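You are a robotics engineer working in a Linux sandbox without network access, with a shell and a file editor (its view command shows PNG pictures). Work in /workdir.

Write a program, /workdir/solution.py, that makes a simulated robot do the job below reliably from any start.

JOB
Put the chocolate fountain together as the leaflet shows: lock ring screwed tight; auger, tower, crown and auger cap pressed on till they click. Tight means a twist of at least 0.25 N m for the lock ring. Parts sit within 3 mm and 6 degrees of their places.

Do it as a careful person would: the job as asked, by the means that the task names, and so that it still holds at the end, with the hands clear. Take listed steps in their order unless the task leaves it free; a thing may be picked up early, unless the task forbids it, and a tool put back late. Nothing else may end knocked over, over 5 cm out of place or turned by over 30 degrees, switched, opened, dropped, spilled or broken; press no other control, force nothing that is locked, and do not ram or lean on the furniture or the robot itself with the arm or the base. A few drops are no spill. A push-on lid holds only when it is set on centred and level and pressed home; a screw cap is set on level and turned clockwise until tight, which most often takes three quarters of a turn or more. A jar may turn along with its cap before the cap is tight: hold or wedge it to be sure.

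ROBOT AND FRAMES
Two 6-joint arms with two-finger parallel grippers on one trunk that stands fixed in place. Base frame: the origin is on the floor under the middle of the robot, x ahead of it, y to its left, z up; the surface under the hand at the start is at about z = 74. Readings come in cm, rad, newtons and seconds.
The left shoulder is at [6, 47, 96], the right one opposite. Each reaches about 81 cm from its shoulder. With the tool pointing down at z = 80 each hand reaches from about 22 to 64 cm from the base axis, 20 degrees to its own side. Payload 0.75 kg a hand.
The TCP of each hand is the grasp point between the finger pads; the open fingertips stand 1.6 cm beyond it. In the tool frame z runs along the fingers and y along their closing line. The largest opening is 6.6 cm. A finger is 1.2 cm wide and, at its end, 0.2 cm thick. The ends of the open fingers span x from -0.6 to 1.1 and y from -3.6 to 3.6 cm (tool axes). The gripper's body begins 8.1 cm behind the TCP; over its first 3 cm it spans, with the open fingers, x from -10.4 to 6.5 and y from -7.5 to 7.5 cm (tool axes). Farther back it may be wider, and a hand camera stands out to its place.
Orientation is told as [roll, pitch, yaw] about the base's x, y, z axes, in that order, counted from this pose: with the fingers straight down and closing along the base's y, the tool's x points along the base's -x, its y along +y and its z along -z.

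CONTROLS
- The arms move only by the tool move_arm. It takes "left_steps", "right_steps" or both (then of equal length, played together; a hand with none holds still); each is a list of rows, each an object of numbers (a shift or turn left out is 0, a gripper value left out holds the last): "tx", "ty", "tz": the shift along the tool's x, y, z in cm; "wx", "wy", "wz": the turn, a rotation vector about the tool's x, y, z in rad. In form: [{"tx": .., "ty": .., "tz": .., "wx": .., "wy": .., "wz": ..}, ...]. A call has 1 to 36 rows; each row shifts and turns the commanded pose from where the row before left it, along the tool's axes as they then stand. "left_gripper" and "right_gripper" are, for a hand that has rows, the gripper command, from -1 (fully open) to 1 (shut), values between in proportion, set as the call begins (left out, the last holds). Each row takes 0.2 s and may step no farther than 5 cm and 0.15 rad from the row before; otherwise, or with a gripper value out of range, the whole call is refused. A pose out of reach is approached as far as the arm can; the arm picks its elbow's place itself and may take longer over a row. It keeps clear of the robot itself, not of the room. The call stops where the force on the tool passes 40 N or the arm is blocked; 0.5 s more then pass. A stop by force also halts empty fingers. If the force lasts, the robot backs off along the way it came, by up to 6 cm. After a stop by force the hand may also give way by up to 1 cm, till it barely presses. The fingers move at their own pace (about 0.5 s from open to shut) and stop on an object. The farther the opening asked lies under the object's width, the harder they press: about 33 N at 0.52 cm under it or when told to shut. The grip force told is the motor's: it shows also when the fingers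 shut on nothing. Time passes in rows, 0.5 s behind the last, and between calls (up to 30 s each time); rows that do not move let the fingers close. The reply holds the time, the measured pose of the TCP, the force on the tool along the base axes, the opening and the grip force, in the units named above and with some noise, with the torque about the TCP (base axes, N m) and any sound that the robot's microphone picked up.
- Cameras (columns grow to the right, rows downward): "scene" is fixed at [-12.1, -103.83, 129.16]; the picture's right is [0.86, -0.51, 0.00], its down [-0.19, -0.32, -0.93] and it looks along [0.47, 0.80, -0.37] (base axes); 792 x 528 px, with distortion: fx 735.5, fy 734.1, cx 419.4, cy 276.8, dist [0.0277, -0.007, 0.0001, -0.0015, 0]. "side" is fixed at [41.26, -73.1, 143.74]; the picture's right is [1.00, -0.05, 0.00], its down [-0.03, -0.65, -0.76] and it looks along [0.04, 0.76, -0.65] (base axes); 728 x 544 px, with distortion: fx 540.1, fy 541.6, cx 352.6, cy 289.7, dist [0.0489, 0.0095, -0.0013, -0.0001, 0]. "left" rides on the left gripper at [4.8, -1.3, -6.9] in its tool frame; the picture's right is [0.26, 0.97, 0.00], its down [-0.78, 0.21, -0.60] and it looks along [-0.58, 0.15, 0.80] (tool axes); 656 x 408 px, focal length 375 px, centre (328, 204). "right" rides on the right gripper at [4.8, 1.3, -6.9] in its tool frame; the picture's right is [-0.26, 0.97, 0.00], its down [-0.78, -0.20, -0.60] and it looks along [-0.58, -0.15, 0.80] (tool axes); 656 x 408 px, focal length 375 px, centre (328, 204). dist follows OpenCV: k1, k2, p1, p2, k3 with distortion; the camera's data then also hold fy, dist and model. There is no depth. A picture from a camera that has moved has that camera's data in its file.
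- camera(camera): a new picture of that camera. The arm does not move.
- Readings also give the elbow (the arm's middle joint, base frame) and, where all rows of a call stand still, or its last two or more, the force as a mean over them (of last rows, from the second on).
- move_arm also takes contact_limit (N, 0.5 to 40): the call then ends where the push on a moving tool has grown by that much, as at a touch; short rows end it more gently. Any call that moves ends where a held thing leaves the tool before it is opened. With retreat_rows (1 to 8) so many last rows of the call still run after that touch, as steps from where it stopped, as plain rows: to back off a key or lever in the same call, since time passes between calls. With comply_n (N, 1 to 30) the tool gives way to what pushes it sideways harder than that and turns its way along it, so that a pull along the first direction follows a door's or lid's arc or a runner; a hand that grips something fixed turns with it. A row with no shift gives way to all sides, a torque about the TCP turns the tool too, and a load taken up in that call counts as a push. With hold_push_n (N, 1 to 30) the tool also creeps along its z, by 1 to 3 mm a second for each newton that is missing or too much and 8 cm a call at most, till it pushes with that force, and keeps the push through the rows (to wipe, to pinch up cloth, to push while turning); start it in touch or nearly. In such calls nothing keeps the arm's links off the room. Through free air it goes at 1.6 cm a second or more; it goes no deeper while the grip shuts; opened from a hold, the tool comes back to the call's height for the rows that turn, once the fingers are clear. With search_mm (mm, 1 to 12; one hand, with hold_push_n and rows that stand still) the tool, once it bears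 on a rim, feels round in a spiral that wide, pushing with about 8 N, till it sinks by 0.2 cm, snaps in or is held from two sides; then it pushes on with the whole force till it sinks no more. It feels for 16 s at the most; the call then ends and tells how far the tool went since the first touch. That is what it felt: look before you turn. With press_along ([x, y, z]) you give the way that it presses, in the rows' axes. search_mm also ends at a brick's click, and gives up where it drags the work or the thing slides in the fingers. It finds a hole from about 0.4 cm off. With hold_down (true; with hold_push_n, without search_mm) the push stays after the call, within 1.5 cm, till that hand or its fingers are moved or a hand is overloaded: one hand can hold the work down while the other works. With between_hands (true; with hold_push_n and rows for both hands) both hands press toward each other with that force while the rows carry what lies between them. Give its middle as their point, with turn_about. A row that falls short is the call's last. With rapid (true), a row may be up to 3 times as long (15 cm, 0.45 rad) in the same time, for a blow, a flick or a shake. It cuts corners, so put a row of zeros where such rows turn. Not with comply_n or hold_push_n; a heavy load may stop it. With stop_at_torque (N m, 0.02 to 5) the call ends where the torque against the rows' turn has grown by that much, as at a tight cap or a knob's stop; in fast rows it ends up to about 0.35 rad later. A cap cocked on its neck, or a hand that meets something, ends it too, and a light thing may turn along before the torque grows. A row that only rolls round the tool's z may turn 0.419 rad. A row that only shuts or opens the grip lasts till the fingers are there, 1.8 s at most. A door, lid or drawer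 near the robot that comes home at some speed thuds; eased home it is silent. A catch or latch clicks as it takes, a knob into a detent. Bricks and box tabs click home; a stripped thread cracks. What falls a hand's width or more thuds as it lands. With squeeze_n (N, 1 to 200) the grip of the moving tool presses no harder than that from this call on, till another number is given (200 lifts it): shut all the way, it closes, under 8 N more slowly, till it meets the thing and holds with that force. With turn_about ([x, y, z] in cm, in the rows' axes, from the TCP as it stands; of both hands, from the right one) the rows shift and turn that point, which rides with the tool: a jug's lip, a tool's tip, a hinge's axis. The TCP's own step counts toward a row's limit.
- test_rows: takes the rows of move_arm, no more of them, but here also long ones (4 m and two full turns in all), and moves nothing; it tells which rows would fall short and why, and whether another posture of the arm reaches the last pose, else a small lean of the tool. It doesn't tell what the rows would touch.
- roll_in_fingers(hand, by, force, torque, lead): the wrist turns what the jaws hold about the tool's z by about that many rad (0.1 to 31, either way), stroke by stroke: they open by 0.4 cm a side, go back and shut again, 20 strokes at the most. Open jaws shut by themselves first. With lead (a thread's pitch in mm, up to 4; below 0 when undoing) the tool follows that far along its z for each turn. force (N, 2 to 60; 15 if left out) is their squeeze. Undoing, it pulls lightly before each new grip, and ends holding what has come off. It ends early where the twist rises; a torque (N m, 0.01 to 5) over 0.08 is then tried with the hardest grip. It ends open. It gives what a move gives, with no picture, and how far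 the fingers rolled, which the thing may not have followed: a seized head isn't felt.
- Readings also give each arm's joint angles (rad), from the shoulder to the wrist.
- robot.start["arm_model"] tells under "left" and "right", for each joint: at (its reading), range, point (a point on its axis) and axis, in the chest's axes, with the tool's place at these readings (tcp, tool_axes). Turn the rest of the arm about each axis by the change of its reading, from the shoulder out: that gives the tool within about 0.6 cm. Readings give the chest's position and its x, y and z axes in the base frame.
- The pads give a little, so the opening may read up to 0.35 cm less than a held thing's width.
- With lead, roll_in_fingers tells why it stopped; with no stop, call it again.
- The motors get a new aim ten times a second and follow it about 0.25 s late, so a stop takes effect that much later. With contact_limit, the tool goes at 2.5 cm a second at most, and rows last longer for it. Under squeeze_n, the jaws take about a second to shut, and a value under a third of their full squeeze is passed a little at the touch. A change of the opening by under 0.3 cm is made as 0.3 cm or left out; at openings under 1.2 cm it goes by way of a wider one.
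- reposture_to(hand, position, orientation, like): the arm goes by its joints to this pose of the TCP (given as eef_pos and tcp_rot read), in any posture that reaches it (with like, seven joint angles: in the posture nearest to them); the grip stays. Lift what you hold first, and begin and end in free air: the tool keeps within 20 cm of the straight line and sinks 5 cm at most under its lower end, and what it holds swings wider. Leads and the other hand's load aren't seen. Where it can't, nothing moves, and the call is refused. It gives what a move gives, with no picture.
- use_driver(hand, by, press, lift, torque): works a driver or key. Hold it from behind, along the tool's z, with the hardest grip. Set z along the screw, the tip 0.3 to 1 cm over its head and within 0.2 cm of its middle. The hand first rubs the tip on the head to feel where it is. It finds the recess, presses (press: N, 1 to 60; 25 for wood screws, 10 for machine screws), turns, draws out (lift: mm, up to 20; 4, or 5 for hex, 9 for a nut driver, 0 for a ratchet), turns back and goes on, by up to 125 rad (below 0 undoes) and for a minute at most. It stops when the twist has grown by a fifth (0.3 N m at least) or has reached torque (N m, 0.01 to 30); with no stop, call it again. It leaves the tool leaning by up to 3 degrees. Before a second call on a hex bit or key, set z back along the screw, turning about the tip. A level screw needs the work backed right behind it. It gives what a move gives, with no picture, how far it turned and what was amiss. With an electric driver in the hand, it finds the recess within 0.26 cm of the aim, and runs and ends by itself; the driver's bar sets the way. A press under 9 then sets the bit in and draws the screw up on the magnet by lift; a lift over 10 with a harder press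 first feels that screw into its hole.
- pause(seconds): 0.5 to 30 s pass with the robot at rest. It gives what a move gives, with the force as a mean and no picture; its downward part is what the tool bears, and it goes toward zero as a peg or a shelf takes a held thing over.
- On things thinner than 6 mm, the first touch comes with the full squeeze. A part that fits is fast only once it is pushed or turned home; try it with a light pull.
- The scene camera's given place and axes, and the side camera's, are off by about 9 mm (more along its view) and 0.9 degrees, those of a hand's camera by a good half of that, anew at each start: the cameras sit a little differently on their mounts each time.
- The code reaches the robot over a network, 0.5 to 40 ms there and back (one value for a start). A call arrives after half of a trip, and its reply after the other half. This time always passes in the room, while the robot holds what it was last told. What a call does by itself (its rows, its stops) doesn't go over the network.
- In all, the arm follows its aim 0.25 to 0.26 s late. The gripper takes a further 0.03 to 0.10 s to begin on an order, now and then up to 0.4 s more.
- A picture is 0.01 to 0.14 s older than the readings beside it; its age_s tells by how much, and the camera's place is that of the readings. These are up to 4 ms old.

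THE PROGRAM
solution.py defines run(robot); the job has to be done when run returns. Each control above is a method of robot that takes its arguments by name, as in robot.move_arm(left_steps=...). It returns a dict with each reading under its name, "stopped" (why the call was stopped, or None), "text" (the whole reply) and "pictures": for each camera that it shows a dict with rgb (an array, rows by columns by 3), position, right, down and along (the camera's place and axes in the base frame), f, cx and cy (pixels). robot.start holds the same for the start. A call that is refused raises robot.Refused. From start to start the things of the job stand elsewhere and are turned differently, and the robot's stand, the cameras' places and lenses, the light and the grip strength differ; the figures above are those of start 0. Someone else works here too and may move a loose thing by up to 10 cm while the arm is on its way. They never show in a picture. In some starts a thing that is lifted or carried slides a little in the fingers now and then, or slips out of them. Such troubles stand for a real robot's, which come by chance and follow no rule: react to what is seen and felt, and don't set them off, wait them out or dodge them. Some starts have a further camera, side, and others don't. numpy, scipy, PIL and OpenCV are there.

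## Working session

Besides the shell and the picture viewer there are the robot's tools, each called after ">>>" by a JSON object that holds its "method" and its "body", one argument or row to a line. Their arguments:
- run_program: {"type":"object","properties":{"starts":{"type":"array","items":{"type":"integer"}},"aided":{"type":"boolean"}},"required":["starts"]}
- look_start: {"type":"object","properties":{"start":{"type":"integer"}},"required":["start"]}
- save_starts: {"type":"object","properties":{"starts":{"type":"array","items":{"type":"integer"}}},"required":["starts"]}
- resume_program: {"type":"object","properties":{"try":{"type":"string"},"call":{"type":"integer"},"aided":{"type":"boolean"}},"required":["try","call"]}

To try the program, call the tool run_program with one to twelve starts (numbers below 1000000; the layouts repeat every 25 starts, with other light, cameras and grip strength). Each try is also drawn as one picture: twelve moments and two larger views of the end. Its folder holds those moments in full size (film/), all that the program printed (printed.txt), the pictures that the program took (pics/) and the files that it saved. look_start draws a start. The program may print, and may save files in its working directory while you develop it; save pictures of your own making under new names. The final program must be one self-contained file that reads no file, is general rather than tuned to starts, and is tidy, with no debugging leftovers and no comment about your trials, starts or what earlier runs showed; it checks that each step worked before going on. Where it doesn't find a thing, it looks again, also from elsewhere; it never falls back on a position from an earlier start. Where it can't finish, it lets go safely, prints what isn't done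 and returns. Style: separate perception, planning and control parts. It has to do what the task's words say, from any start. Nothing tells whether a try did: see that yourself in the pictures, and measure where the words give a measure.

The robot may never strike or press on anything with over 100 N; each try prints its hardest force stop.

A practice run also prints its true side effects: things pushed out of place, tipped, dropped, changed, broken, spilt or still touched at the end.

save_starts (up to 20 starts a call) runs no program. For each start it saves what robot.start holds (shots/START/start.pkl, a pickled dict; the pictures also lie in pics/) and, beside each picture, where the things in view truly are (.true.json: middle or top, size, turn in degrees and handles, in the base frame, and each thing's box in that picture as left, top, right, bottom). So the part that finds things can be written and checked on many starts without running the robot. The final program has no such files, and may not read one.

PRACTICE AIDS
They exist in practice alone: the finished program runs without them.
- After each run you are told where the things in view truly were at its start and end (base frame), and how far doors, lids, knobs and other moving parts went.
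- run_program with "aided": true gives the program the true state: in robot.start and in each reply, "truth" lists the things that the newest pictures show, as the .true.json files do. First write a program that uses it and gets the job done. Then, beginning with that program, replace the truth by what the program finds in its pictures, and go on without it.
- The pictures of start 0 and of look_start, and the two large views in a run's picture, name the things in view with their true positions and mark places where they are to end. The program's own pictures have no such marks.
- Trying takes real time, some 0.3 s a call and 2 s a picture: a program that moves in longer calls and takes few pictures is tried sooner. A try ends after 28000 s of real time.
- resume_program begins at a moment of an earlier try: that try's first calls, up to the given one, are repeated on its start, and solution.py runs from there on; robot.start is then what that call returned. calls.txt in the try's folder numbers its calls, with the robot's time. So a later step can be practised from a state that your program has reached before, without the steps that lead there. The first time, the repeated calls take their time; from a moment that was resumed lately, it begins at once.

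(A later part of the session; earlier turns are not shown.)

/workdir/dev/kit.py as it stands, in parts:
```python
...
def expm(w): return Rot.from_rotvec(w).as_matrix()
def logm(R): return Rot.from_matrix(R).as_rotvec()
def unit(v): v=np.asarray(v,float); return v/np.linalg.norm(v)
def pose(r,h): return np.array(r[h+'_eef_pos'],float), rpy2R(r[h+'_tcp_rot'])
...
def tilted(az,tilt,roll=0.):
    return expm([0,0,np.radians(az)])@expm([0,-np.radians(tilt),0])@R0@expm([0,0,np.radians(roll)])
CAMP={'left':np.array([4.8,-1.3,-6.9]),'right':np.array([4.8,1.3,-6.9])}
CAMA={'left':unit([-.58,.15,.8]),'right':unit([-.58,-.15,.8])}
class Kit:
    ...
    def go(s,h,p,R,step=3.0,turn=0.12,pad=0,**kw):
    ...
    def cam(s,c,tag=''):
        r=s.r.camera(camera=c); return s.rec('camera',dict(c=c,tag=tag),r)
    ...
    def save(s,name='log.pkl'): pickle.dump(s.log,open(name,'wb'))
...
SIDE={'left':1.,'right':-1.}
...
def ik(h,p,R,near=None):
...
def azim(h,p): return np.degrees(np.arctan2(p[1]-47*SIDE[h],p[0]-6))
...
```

View /workdir/dev/v.png

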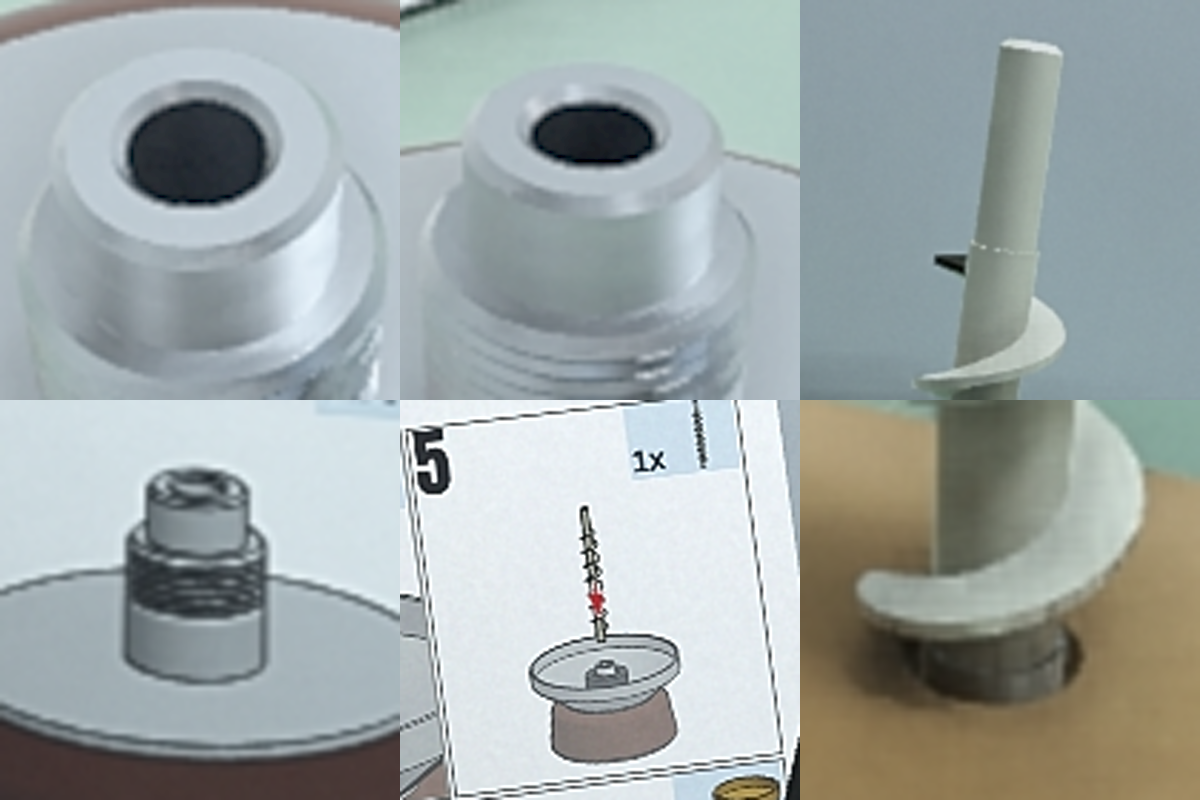

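```bash
cd /workdir && cat > dev/e3.py <<'E'
def run(robot):
    k=Kit(robot); rng=np.random.default_rng(int(abs(robot.start['left_eef_pos'][0])*100))
    T={t['name']:np.array(t['centre']) for t in robot.start['truth']}
    home={'left':([30,45,106],tilted(0,-10)),'right':([30,-45,106],tilted(0,-10))}
    k.go('right',*home['right']); k.go('left',*home['left'])
    for h in SIDE:
        s=SIDE[h]
        k.go(h,[40,50*s,100],tilted(30*s,-20))
        for g in(-1,-0.5,0,0.5,1):
            k.go(h,*k.cmd[h],pad=3,**{h+'_gripper':g}); k.cam(h,'finger')
        k.go(h,*k.cmd[h],pad=3,**{h+'_gripper':-1})
        k.go(h,*home[h])
        names=['fountain base','fountain base','fountain basin'] if h=='left' else ['fountain base','large tier','medium tier']
        n=0
        while n<22:
            tg=T[names[n%3]]+[rng.uniform(-4,4),rng.uniform(-4,4),0]
            tilt=rng.uniform(-25,55); daz=rng.uniform(-35,35); roll=rng.uniform(-50,50)*(tilt<25)
            R=tilted(azim(h,tg)+daz,tilt,roll); up=np.radians(rng.uniform(-15,15) if tilt<30 else rng.uniform(10,20))
            cR=R@CAMA[h]; side=unit(np.cross(cR,[0,0,1.]))
            p=tg-rng.uniform(20,38)*(expm(-up*side)@cR)-R@CAMP[h]
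            q=ik(h,p,R)
            if q is None or q[4]<0.3 or not(94<p[2]<112) or p[0]<25 or p[0]>52: continue
            if h=='left' and np.hypot(*(p-T['auger'])[:2])<14 and p[2]<100: continue
            ok=True
            for u in np.linspace(0,1,8):
                qq=ik(h,k.cmd[h][0]*(1-u)+p*u,k.cmd[h][1]@expm(u*logm(k.cmd[h][1].T@R)))
                if qq is None or qq[4]<0.2: ok=False
            if not ok: continue
            r=k.go(h,p,R)
            if 'reach' in r['text'] or r['stopped']: print('SHORT'); k.cmd[h]=pose(r,h)
            k.cam(h,'calib'); n+=1
        k.go(h,*home[h])
    k.cam('scene')
    k.save()
E
cat dev/kit.py dev/e3.py > solution.py
```

```text
(no output)
```

>>> {"method": "run_program", "body": {
  "starts": [0,2,25],
  "aided": true
}}

```text
start 0: the program ran to its end; ended at 142 s after 119 calls; force stops 0; side effects: none; picture: runs/005_start0/film.png
truly, at the start (base frame, cm): fountain base middle [46.5, 5.0, 79.0], turned -90.0 degrees; fountain basin middle [39.7, 26.5, 76.0], turned -85.0 degrees; sealing ring middle [65.2, 22.1, 74.4], turned 129.0 degrees; large tier middle [36.8, -15.9, 75.8], turned 98.0 degrees; medium tier middle [52.9, -12.1, 75.5], turned -83.0 degrees; small tier middle [33.9, -33.1, 75.3], turned -45.0 degrees; lock ring middle [47.6, 48.0, 74.7], turned -170.0 degrees; auger middle [61.3, 36.9, 82.8], turned 74.0 degrees; fountain tower middle [46.5, -34.2, 76.2], turned -166.0 degrees; fountain crown middle [65.4, -32.5, 75.3], turned -178.0 degrees; auger cap middle [53.7, 20.4, 74.9], turned 37.0 degrees; auger block middle [61.3, 36.9, 74.9], turned -106.0 degrees
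truly, at the end (base frame, cm): fountain base middle [46.5, 5.0, 79.0], turned -90.0 degrees; fountain basin middle [39.7, 26.5, 76.0], turned -85.0 degrees; sealing ring middle [65.2, 22.1, 74.4], turned 129.0 degrees; large tier middle [36.8, -15.9, 75.8], turned 98.0 degrees; medium tier middle [52.9, -12.1, 75.5], turned -83.0 degrees; small tier middle [33.9, -33.1, 75.3], turned -45.0 degrees; lock ring middle [47.6, 48.0, 74.7], turned -170.0 degrees; auger middle [61.3, 36.9, 82.8], turned 74.0 degrees; fountain tower middle [46.5, -34.2, 76.2], turned -166.0 degrees; fountain crown middle [65.4, -32.5, 75.3], turned -178.0 degrees; auger cap middle [53.7, 20.4, 74.9], turned 37.0 degrees; basket slat middle [43.5, -45.7, 76.4], turned 0.0 degrees; basket slat middle [43.5, -48.9, 76.4], turned 0.0 degrees; basket slat middle [43.5, -52.1, 76.4], turned 0.0 degrees; basket slat middle [43.5, -55.3, 76.4], turned 0.0 degrees; slat block middle [43.5, -50.5, 74.9], turned -90.0 degrees
right cmd [ 25.92 -10.57  96.24] err [ 0.03 -0.27  0.1 ] rot [-0.17 -0.44  0.24] F [-2.6, -5.4, -2.3] w 6.55
t=93.6 right cmd [ 39.34 -21.28  99.47] err [-0.51 -0.01  0.06] rot [ 0.45  0.18 -0.47] F [-6.4, -5.2, -2.1] w 6.55
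t=95.6 right cmd [32.31 -8.45 96.89] err [ 0.3  -0.05 -0.25] rot [-0.47  0.38 -0.25] F [5.3, 5.7, -0.2] w 6.55
t=98.2 right cmd [ 30.05 -36.39  96.32] err [0.19 0.24 0.04] rot [ 0.72  0.   -0.1 ] F [4.6, 1.7, 0.2] w 6.55
t=102.3 right cmd [40.77 -8.38 96.45] err [-0.01 -0.26 -0.01] rot [-0.07  0.06 -0.06] F [-4.5, -7.8, -2.1] w 6.55
t=105.8 right cmd [39.08 -8.72 94.77] err [-0.07  0.32 -0.39] rot [-0.16  0.46  0.21] F [5.0, 7.7, -1.2] w 6.55
t=108.2 right cmd [ 25.74 -17.65  96.26] err [ 0.08 -0.34 -0.57] rot [-0.43  0.22  0.06] F [0.6, -1.7, -3.3] w 6.55
t=110.5 right cmd [ 48.75 -16.49  99.13] err [-0.23  0.2  -0.01] rot [ 0.46  0.47 -0.41] F [-11.3, -8.2, -4.1] w 6.55
t=112.6 right cmd [ 40.05 -13.49 100.12] err [ 0.1   0.29 -0.54] rot [-0.45  0.71 -0.09] F [5.8, 5.4, 0.7] w 6.55
t=114.8 right cmd [ 27.88 -32.32  94.63] err [ 0.17  0.44 -0.09] rot [ 0.75 -0.06  0.32] F [3.3, 2.6, 0.0] w 6.55
t=117.0 right cmd [ 44.91 -16.14  95.66] err [-0.23 -0.15 -0.  ] rot [0.59 0.28 0.07] F [-5.7, -6.0, -2.5] w 6.55
t=119.3 right cmd [ 33.52 -12.56  96.5 ] err [ 0.41 -0.11 -0.24] rot [-0.44  0.45 -0.76] F [5.8, 6.1, 1.5] w 6.55
t=120.7 right cmd [ 32.72 -23.74  97.09] err [ 0.07  0.49 -0.39] rot [ 0.47  0.1  -0.49] F [4.2, 5.5, 1.0] w 6.55
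t=123.1 right cmd [ 40.59 -17.42  95.82] err [-0.25  0.13  0.03] rot [0.23 0.28 0.54] F [-4.3, -3.5, 0.2] w 6.55
t=125.4 right cmd [25.1   2.58 94.36] err [-0.07 -0.45  0.11] rot [-0.18  0.    0.15] F [-0.7, -7.7, 0.5] w 6.55
t=128.8 right cmd [ 34.15 -30.37  94.53] err [-0.2   0.14  0.1 ] rot [ 0.88 -0.08 -0.5 ] F [-5.5, -3.4, -0.6] w 6.55
t=131.2 right cmd [ 43.09 -15.17  96.1 ] err [ 0.2  -0.27  0.02] rot [ 0.27 -0.06 -0.12] F [-9.7, -7.9, -2.8] w 6.55
t=133.2 right cmd [ 36.77  -0.41 101.06] err [ 0.39  0.02 -0.16] rot [ 0.15  0.04 -0.29] F [3.4, 5.1, 3.4] w 6.55
t=135.8 right cmd [ 34.14 -30.06  98.6 ] err [ 0.16  0.2  -0.14] rot [ 0.69  0.27 -0.21] F [5.8, 4.2, 1.1] w 6.55
t=137.2 right cmd [ 39.81 -22.24  95.88] err [-0.12 -0.35  0.33] rot [ 0.39  0.49 -0.21] F [-5.6, -4.7, -0.7] w 6.55
t=138.9 right cmd [40.46 -8.95 96.67] err [-0.06 -0.5   0.16] rot [-0.22  0.43 -0.58] F [-6.0, -7.2, -1.6] w 6.55
t=142.1 right cmd [ 30. -45. 106.] err [ 0.12 -0.17 -0.47] rot [1.24 0.09 0.35] F [4.4, 0.2, 0.3] w 6.55

start 2: the program ran to its end; ended at 146 s after 119 calls; force stops 0; side effects: none; picture: runs/005_start2/film.png
truly, at the start (base frame, cm): fountain base middle [50.9, 5.9, 79.0], turned -73.0 degrees; fountain basin middle [35.6, 42.9, 76.0], turned 106.0 degrees; sealing ring middle [61.5, 29.4, 74.4], turned 16.0 degrees; large tier middle [32.0, -18.6, 75.8], turned -5.0 degrees; medium tier middle [49.9, -22.0, 75.5], turned 55.0 degrees; small tier middle [33.7, -32.8, 75.3], turned -150.0 degrees; lock ring middle [51.9, 30.4, 74.7], turned 143.0 degrees; auger middle [51.2, 41.9, 82.8], turned 85.0 degrees; fountain tower middle [64.9, -39.4, 76.2], turned 144.0 degrees; fountain crown middle [34.0, 5.7, 75.3], turned 24.0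 degrees; auger cap middle [48.4, 20.0, 74.9], turned 36.0 degrees; auger block middle [51.2, 41.9, 74.9], turned -95.0 degrees
truly, at the end (base frame, cm): fountain base middle [50.9, 5.9, 79.0], turned -73.0 degrees; fountain basin middle [35.6, 42.9, 76.0], turned 106.0 degrees; sealing ring middle [61.5, 29.4, 74.4], turned 16.0 degrees; large tier middle [32.0, -18.6, 75.8], turned -5.0 degrees; medium tier middle [49.9, -22.0, 75.5], turned 55.0 degrees; small tier middle [33.7, -32.8, 75.3], turned -150.0 degrees; lock ring middle [51.9, 30.4, 74.7], turned 143.0 degrees; auger middle [51.2, 41.9, 82.8], turned 85.0 degrees; fountain tower middle [64.9, -39.4, 76.2], turned 144.0 degrees; fountain crown middle [34.0, 5.7, 75.3], turned 24.0 degrees; basket slat middle [43.5, -45.7, 76.4], turned 0.0 degrees; basket slat middle [43.5, -48.9, 76.4], turned 0.0 degrees; basket slat middle [43.5, -52.1, 76.4], turned 0.0 degrees; basket slat middle [43.5, -55.3, 76.4], turned 0.0 degrees; slat block middle [43.5, -50.5, 74.9], turned -90.0 degrees; auger block middle [51.2, 41.9, 74.9], turned -95.0 degrees
61
t=96.4 right cmd [ 28.95 -27.35  95.5 ] err [0.11 0.5  0.24] rot [ 1.01 -0.59 -0.13] F [0.7, 1.1, 2.4] w 6.61
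t=98.2 right cmd [ 43.89 -25.67 100.  ] err [-0.56  0.12 -0.18] rot [0.61 0.96 0.55] F [-6.9, -3.3, -3.1] w 6.61
t=100.5 right cmd [ 42.57 -16.63  95.2 ] err [-0.05  0.14  0.53] rot [ 0.26 -0.17  0.34] F [0.8, 1.0, 2.4] w 6.61
t=102.8 right cmd [ 31.33 -27.65 101.6 ] err [ 0.01 -0.15 -0.57] rot [ 0.45  1.24 -0.21] F [-0.3, -0.4, -3.8] w 6.61
t=104.5 right cmd [ 46.96 -26.71 100.31] err [-0.39 -0.17 -0.21] rot [0.38 0.94 0.44] F [-8.1, -4.1, -2.4] w 6.61
t=107.3 right cmd [34.66  2.69 94.06] err [-0.11 -0.48  0.14] rot [-0.31  0.53  0.36] F [-4.0, -9.1, -1.3] w 6.61
t=109.6 right cmd [ 27.54 -21.57  96.83] err [ 0.14  0.64 -0.24] rot [ 0.45  0.1  -0.34] F [4.6, 6.0, 0.4] w 6.61
t=111.9 right cmd [ 42.7 -12.2  95.3] err [-0.2   0.12  0.04] rot [0.15 0.48 0.47] F [-11.5, -9.8, -3.3] w 6.61
t=114.6 right cmd [34.03 -6.48 97.  ] err [ 0.2  -0.06 -0.33] rot [-0.64  0.9  -0.61] F [4.5, 7.3, 0.0] w 6.61
t=117.2 right cmd [ 26.73 -23.58 102.36] err [-0.1   0.19 -0.47] rot [-0.05  0.58  0.03] F [-1.9, 0.1, -2.7] w 6.61
t=119.1 right cmd [ 31.71 -17.5   98.42] err [-0.26 -0.09  0.12] rot [-0.    0.52  0.65] F [-5.4, -6.0, -1.6] w 6.61
t=120.8 right cmd [30.14 -4.45 95.24] err [ 0.41 -0.08 -0.23] rot [-0.44  0.46  0.01] F [4.4, 5.9, 0.7] w 6.61
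t=122.8 right cmd [ 31.63 -19.78  99.41] err [-0.27  0.18 -0.01] rot [ 0.37  0.15 -0.29] F [-6.6, -4.5, -0.9] w 6.61
t=124.4 right cmd [ 38.51 -30.19  96.8 ] err [-0.02  0.41 -0.36] rot [0.27 0.94 0.06] F [7.5, 4.7, 1.3] w 6.61
t=126.9 right cmd [32.18 -6.28 96.19] err [ 0.2  -0.29  0.01] rot [-0.08  0.25 -0.14] F [-5.7, -8.1, -3.0] w 6.61
t=129.3 right cmd [ 27.43 -30.66  98.72] err [0.15 0.19 0.1 ] rot [ 0.46  0.11 -0.05] F [3.5, 3.8, 1.1] w 6.61
t=130.9 right cmd [ 40.68 -32.09 102.44] err [-0.62 -0.06 -0.33] rot [0.33 0.74 0.61] F [-6.1, -2.0, -2.7] w 6.61
t=133.5 right cmd [26.51 -9.36 96.76] err [ 0.23 -0.15  0.41] rot [-0.04 -0.09 -0.43] F [-0.1, -2.2, 1.0] w 6.61
t=136.2 right cmd [ 32.25 -29.92  97.01] err [-0.38  0.16 -0.2 ] rot [ 0.8   0.58 -0.28] F [-5.2, -2.6, -1.8] w 6.61
t=139.1 right cmd [ 45.17 -24.    96.76] err [-0.27  0.24  0.02] rot [0.27 0.48 0.57] F [-8.3, -4.4, -2.1] w 6.61
t=141.9 right cmd [25.67  0.78 94.64] err [ 0.03 -0.59 -0.01] rot [-0.35  0.12 -0.08] F [-2.2, -7.8, 0.2] w 6.61
t=145.6 right cmd [ 30. -45. 106.] err [-0.28  0.33 -0.55] rot [ 0.96  0.48 -0.29] F [-4.6, 0.3, -3.5] w 6.61

start 25: the program ran to its end; ended at 139 s after 119 calls; force stops 0; side effects: none; picture: runs/005_start25/film.png
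truly, at the start (base frame, cm): fountain base middle [46.5, 5.0, 79.0], turned -90.0 degrees; fountain basin middle [39.7, 26.4, 76.0], turned -85.0 degrees; sealing ring middle [65.2, 22.1, 74.4], turned 129.0 degrees; large tier middle [36.8, -15.9, 75.8], turned 98.0 degrees; medium tier middle [52.9, -12.1, 75.5], turned -83.0 degrees; small tier middle [33.9, -33.1, 75.3], turned -45.0 degrees; lock ring middle [47.6, 48.0, 74.7], turned -170.0 degrees; auger middle [61.3, 36.9, 82.8], turned 74.0 degrees; fountain tower middle [46.5, -34.3, 76.2], turned -166.0 degrees; fountain crown middle [65.4, -32.5, 75.3], turned -178.0 degrees; auger cap middle [53.7, 20.4, 74.9], turned 37.0 degrees; fountain leaflet middle [73.8, -6.0, 87.3], turned -85.0 degrees; basket slat middle [43.5, -45.7, 76.4], turned 0.0 degrees
truly, at the end (base frame, cm): fountain base middle [46.5, 5.0, 79.0], turned -90.0 degrees; fountain basin middle [39.7, 26.4, 76.0], turned -85.0 degrees; sealing ring middle [65.2, 22.1, 74.4], turned 129.0 degrees; large tier middle [36.8, -15.9, 75.8], turned 98.0 degrees; medium tier middle [52.9, -12.1, 75.5], turned -83.0 degrees; small tier middle [33.9, -33.1, 75.3], turned -45.0 degrees; lock ring middle [47.6, 48.0, 74.7], turned -170.0 degrees; auger middle [61.3, 36.9, 82.8], turned 74.0 degrees; fountain tower middle [46.5, -34.3, 76.2], turned -166.0 degrees; fountain crown middle [65.4, -32.5, 75.3], turned -178.0 degrees; auger cap middle [53.7, 20.4, 74.9], turned 37.0 degrees; basket slat middle [43.5, -45.7, 76.4], turned 0.0 degrees; basket slat middle [43.5, -48.9, 76.4], turned 0.0 degrees; basket slat middle [43.5, -52.1, 76.4], turned 0.0 degrees; basket slat middle [43.5, -55.3, 76.4], turned 0.0 degrees; slat block middle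 [43.5, -50.5, 74.9], turned -90.0 degrees
3] w 6.57
t=90.9 right cmd [ 27.1  -25.05  94.4 ] err [0.04 0.02 0.21] rot [ 0.36  0.11 -0.02] F [4.2, 3.9, 0.7] w 6.57
t=93.0 right cmd [ 44.43 -11.14 101.69] err [-0.27  0.07 -0.14] rot [0.13 0.36 0.69] F [-8.9, -7.9, -4.5] w 6.57
t=96.6 right cmd [ 43.5  -12.59  96.46] err [-0.02  0.14 -0.52] rot [-0.21  0.81 -0.01] F [7.4, 6.5, 0.2] w 6.57
t=98.6 right cmd [ 29.78 -26.98  98.26] err [0.09 0.05 0.05] rot [0.68 0.01 0.01] F [4.7, 3.5, -0.3] w 6.57
t=100.4 right cmd [ 44.23 -20.23  95.23] err [-0.3  -0.01 -0.17] rot [0.29 0.33 0.51] F [-7.3, -5.5, -0.9] w 6.57
t=102.1 right cmd [ 44.45 -15.29  97.39] err [-0.11 -0.2  -0.01] rot [ 0.68  0.38 -0.73] F [-8.9, -7.0, -2.6] w 6.57
t=104.0 right cmd [ 31.93 -30.23  94.51] err [-0.02  0.4   0.13] rot [0.31 0.17 0.67] F [4.3, 3.2, 0.7] w 6.57
t=106.4 right cmd [35.52 -8.3  95.21] err [ 0.11 -0.65  0.08] rot [0.15 0.06 0.19] F [-4.9, -7.5, -1.1] w 6.57
t=108.1 right cmd [36.4  -2.03 94.48] err [ 0.05 -0.39  0.17] rot [-0.51  0.05 -0.69] F [-6.0, -8.4, -1.2] w 6.57
t=109.8 right cmd [ 30.61 -17.61  98.47] err [ 0.21  0.4  -0.19] rot [ 0.29 -0.    0.71] F [4.6, 5.9, -0.2] w 6.57
t=112.8 right cmd [ 49.4  -19.13  94.42] err [-0.51 -0.11 -0.12] rot [ 0.36  0.65 -0.19] F [-7.8, -4.6, 0.0] w 6.57
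t=114.7 right cmd [ 38.64 -15.49  97.5 ] err [ 0.27 -0.15 -0.07] rot [-0.33  0.38  0.17] F [6.6, 2.8, 0.0] w 6.57
t=116.9 right cmd [ 30.21 -22.21 102.73] err [-0.02 -0.22  0.16] rot [ 0.82  0.09 -0.08] F [-4.8, -5.6, -3.0] w 6.57
t=118.6 right cmd [ 42.37 -28.16  96.26] err [0.07 0.17 0.57] rot [ 0.84 -0.15 -0.41] F [1.4, -0.1, 2.6] w 6.57
t=121.3 right cmd [ 30.25  -0.7  102.41] err [-0.19 -0.2   0.13] rot [0.11 0.   0.35] F [-5.1, -10.3, -4.7] w 6.57
t=123.3 right cmd [ 28.06 -21.46 101.28] err [-0.01  0.17  0.08] rot [0.31 0.02 0.08] F [3.7, 5.5, 1.7] w 6.57
t=125.0 right cmd [ 43.18 -22.52  97.27] err [-0.41  0.22 -0.19] rot [ 0.58  0.18 -0.03] F [-7.9, -5.3, -1.8] w 6.57
t=127.2 right cmd [28.85 -6.76 96.6 ] err [ 0.23  0.08 -0.28] rot [-0.39  0.32  0.19] F [3.2, 7.1, -0.4] w 6.57
t=129.7 right cmd [ 30.81 -36.45  95.62] err [-0.01  0.34 -0.02] rot [ 0.98 -0.01 -0.1 ] F [5.3, 2.7, 0.1] w 6.57
t=132.4 right cmd [ 40.97 -12.44  95.29] err [ 0.07 -0.22  0.14] rot [0.34 0.27 0.38] F [-7.4, -8.3, -2.7] w 6.57
t=135.2 right cmd [ 48.53 -10.4   97.16] err [-0.27  0.24 -0.  ] rot [0.23 0.32 0.03] F [-5.8, -4.0, -0.6] w 6.57
t=138.8 right cmd [ 30. -45. 106.] err [ 0.33  0.06 -0.23] rot [ 1.19 -0.02  1.11] F [5.2, 0.9, 0.9] w 6.57
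```

```bash
cd /workdir; ls runs; grep -c SHORT runs/*/printed.txt
```

```text
003_start0
004_start0
005_start0
005_start2
005_start25
runs/003_start0/printed.txt:0
runs/004_start0/printed.txt:3
runs/005_start0/printed.txt:0
runs/005_start2/printed.txt:0
runs/005_start25/printed.txt:0
```

```bash
cd /workdir && python3 -c "
import pickle, numpy as np, cv2
L=pickle.load(open('runs/005_start0/log.pkl','rb'))
ims=[]
for n,a,r in L:
    if n=='camera' and a['args']['tag']=='finger':
        h=a['args']['c']; print(h,r[h+'_width'],r[h+'_finger_force'])
        ims.append(r['pictures'][h]['rgb'][::-1,::-1,::-1])
g=lambda im:(255*(im/255.)**0.5).astype(np.uint8)
cv2.imwrite('dev/v.png',np.vstack([np.hstack([g(ims[i]),g(ims[i+5])]) for i in (0,2,4)]))
"
```

```text
Traceback (most recent call last):
  File "<string>", line 7, in <module>
    h=a['args']['c']; print(h,r[h+'_width'],r[h+'_finger_force'])
                              ~^^^^^^^^^^^^
KeyError: 'left_width'
```

View /workdir/dev/v.png

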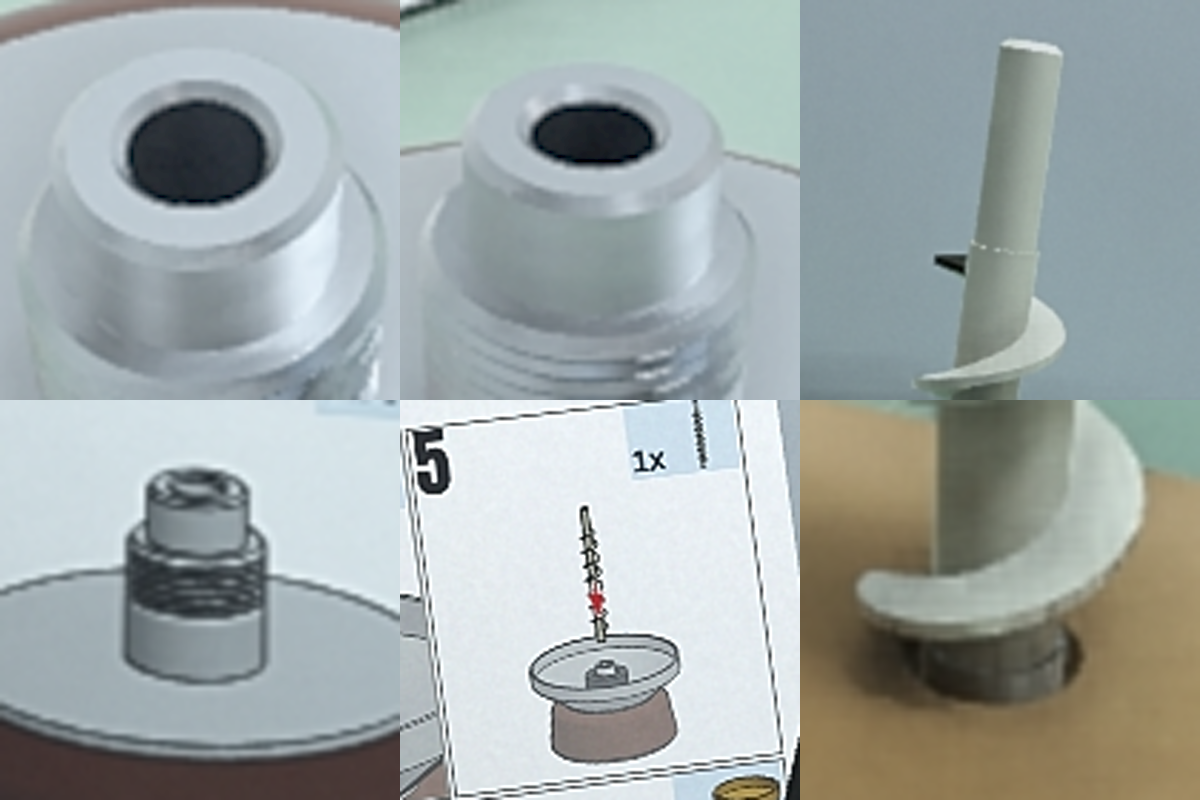

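```bash
cd /workdir && python3 -c "
import pickle, numpy as np, cv2
L=pickle.load(open('runs/005_start0/log.pkl','rb'))
ims=[]
for n,a,r in L:
    if n!='camera': last=r
    if n=='camera' and a['args']['tag']=='finger':
        h=a['args']['c']; print(h,last[h+'_width'],last[h+'_finger_force'],list(r))
        ims.append(r['pictures'][h]['rgb'][::-1,::-1,::-1])
g=lambda im:(255*(im/255.)**0.5).astype(np.uint8)
cv2.imwrite('dev/v.png',np.vstack([np.hstack([g(ims[i]),g(ims[i+5])]) for i in (0,2,4)]))
" && echo ok
```

```text
left 6.61 0.1 ['stopped', 'text', 'taken', 'truth', 'pictures']
left 5.0 0.1 ['stopped', 'text', 'taken', 'truth', 'pictures']
left 3.29 0.0 ['stopped', 'text', 'taken', 'truth', 'pictures']
left 1.69 0.1 ['stopped', 'text', 'taken', 'truth', 'pictures']
left 0.0 25.8 ['stopped', 'text', 'taken', 'truth', 'pictures']
right 6.61 0.1 ['stopped', 'text', 'taken', 'truth', 'pictures']
right 5.0 0.1 ['stopped', 'text', 'taken', 'truth', 'pictures']
right 3.29 0.1 ['stopped', 'text', 'taken', 'truth', 'pictures']
right 1.69 0.1 ['stopped', 'text', 'taken', 'truth', 'pictures']
right 0.0 25.9 ['stopped', 'text', 'taken', 'truth', 'pictures']
ok
```

View /workdir/dev/v.png

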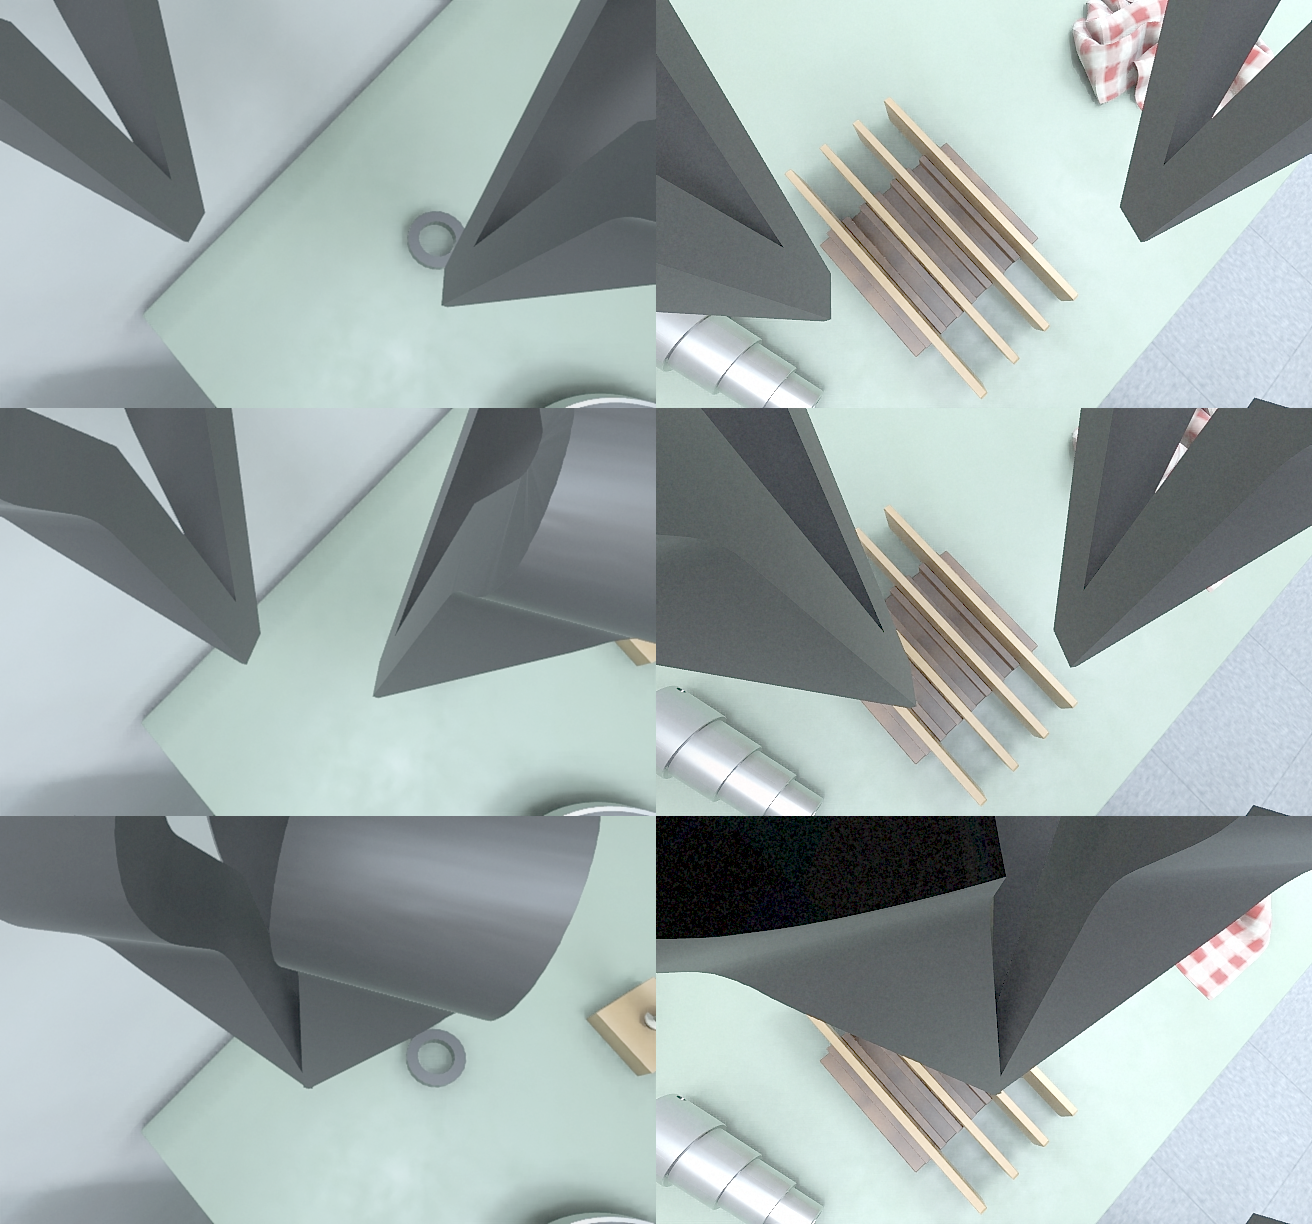

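```bash
cd /workdir && cat > dev/data.py <<'E'
import sys; sys.path.insert(0,'/workdir/dev')
from kit import *
import cv2, json
def load(run):
    L=pickle.load(open(f'/workdir/runs/{run}/log.pkl','rb')); out=[]; last=None; prev=None
    for n,a,r in L:
        if n!='camera': prev=last; last=r; cmd=a['cmd'] if a else None
        for c,p in r['pictures'].items():
            out.append(dict(cam=c,pic=p,read=last,prev=prev,cmd=cmd,tag=a['args'].get('tag','') if a else 'start',truth=r.get('truth')))
    return out
def camR(p): 
    M=np.array([p['right'],p['down'],p['along']],float).T; u,_,v=np.linalg.svd(M); return u@v
E
python3 -c "
import sys; sys.path.insert(0,'dev')
from data import *
D=load('005_start0')
for h in SIDE:
    P=[];Q=[]
    for d in D:
        if d['cam']==h:
            p,R=pose(d['read'],h); P.append(R.T@(d['pic']['position']-p)); Q.append(logm(R.T@camR(d['pic'])))
    print(h,np.mean(P,0),np.std(P,0),np.mean(Q,0),np.std(Q,0)); M=expm(np.mean(Q,0)); print(M.T)
    if h=='left':
        c=np.mean(P,0)
        def bp(u,v,y):
            u,v=655-u,407-v; d=M@np.array([(u+.5-328)/375.1,(v+.5-204)/375.1,1]); return c+d*(y-c[1])/d[1]
        for uv in[(188,241),(204,212),(160,0),(170,180),(0,80),(10,22),(50,0)]: print(uv,bp(*uv,3.3).round(2))
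        for uv in[(443,305),(445,270),(583,0),(476,245),(655,240)]: print(uv,bp(*uv,-3.3).round(2))
print([ (pickle.load(open(f'shots/{s}/start.pkl','rb'))['pictures']['left']['f']) for s in range(15)])
ims=[]
for s in range(12):
    d=pickle.load(open(f'shots/{s}/start.pkl','rb')); ims.append(cv2.resize(d['pictures']['left']['rgb'][::-1,::-1,::-1],(437,272),interpolation=cv2.INTER_AREA))
cv2.imwrite('dev/v.png',np.vstack([np.hstack(ims[i:i+3]) for i in range(0,12,3)]))
"
```

```text
left [ 4.86068968 -1.24969009 -6.92444651] [0.02027467 0.0166268  0.01275967] [-0.54411287 -0.41806103  1.26453051] [0.00077745 0.00101735 0.00089223]
[[ 2.55901805e-01  9.66702607e-01 -5.79436893e-04]
 [-7.75857408e-01  2.05024357e-01 -5.96665983e-01]
 [-5.76679763e-01  1.53137462e-01  8.02489482e-01]]
(188, 241) [1.13 3.3  1.04]
(204, 212) [0.23 3.3  1.03]
(160, 0) [-0.91  3.3  -3.8 ]
(170, 180) [ 0.74  3.3  -0.84]
(0, 80) [ 2.26  3.3  -4.34]
(10, 22) [ 1.74  3.3  -4.74]
(50, 0) [ 1.11  3.3  -4.7 ]
(443, 305) [ 0.29 -3.3   2.96]
(445, 270) [-0.86 -3.3   3.09]
(583, 0) [-1.24 -3.3  -4.43]
(476, 245) [ 0.05 -3.3   0.14]
(655, 240) [ 2.77 -3.3  -4.44]
right [ 4.68367706  1.27234533 -7.04987854] [0.02002049 0.0168756  0.02325318] [-0.44908258 -0.58262281  1.75940753] [0.00083474 0.00109454 0.00068505]
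[[-2.56151572e-01  9.66636484e-01 -5.29342728e-04]
 [-7.75271041e-01 -2.05768154e-01 -5.97171902e-01]
 [-5.77357070e-01 -1.52556138e-01  8.02113109e-01]]
[375.1, 375.1, 375.1, 375.1, 375.1, 375.1, 375.1, 375.1, 375.1, 375.1, 375.1, 375.1, 375.1, 375.1, 375.1]
```

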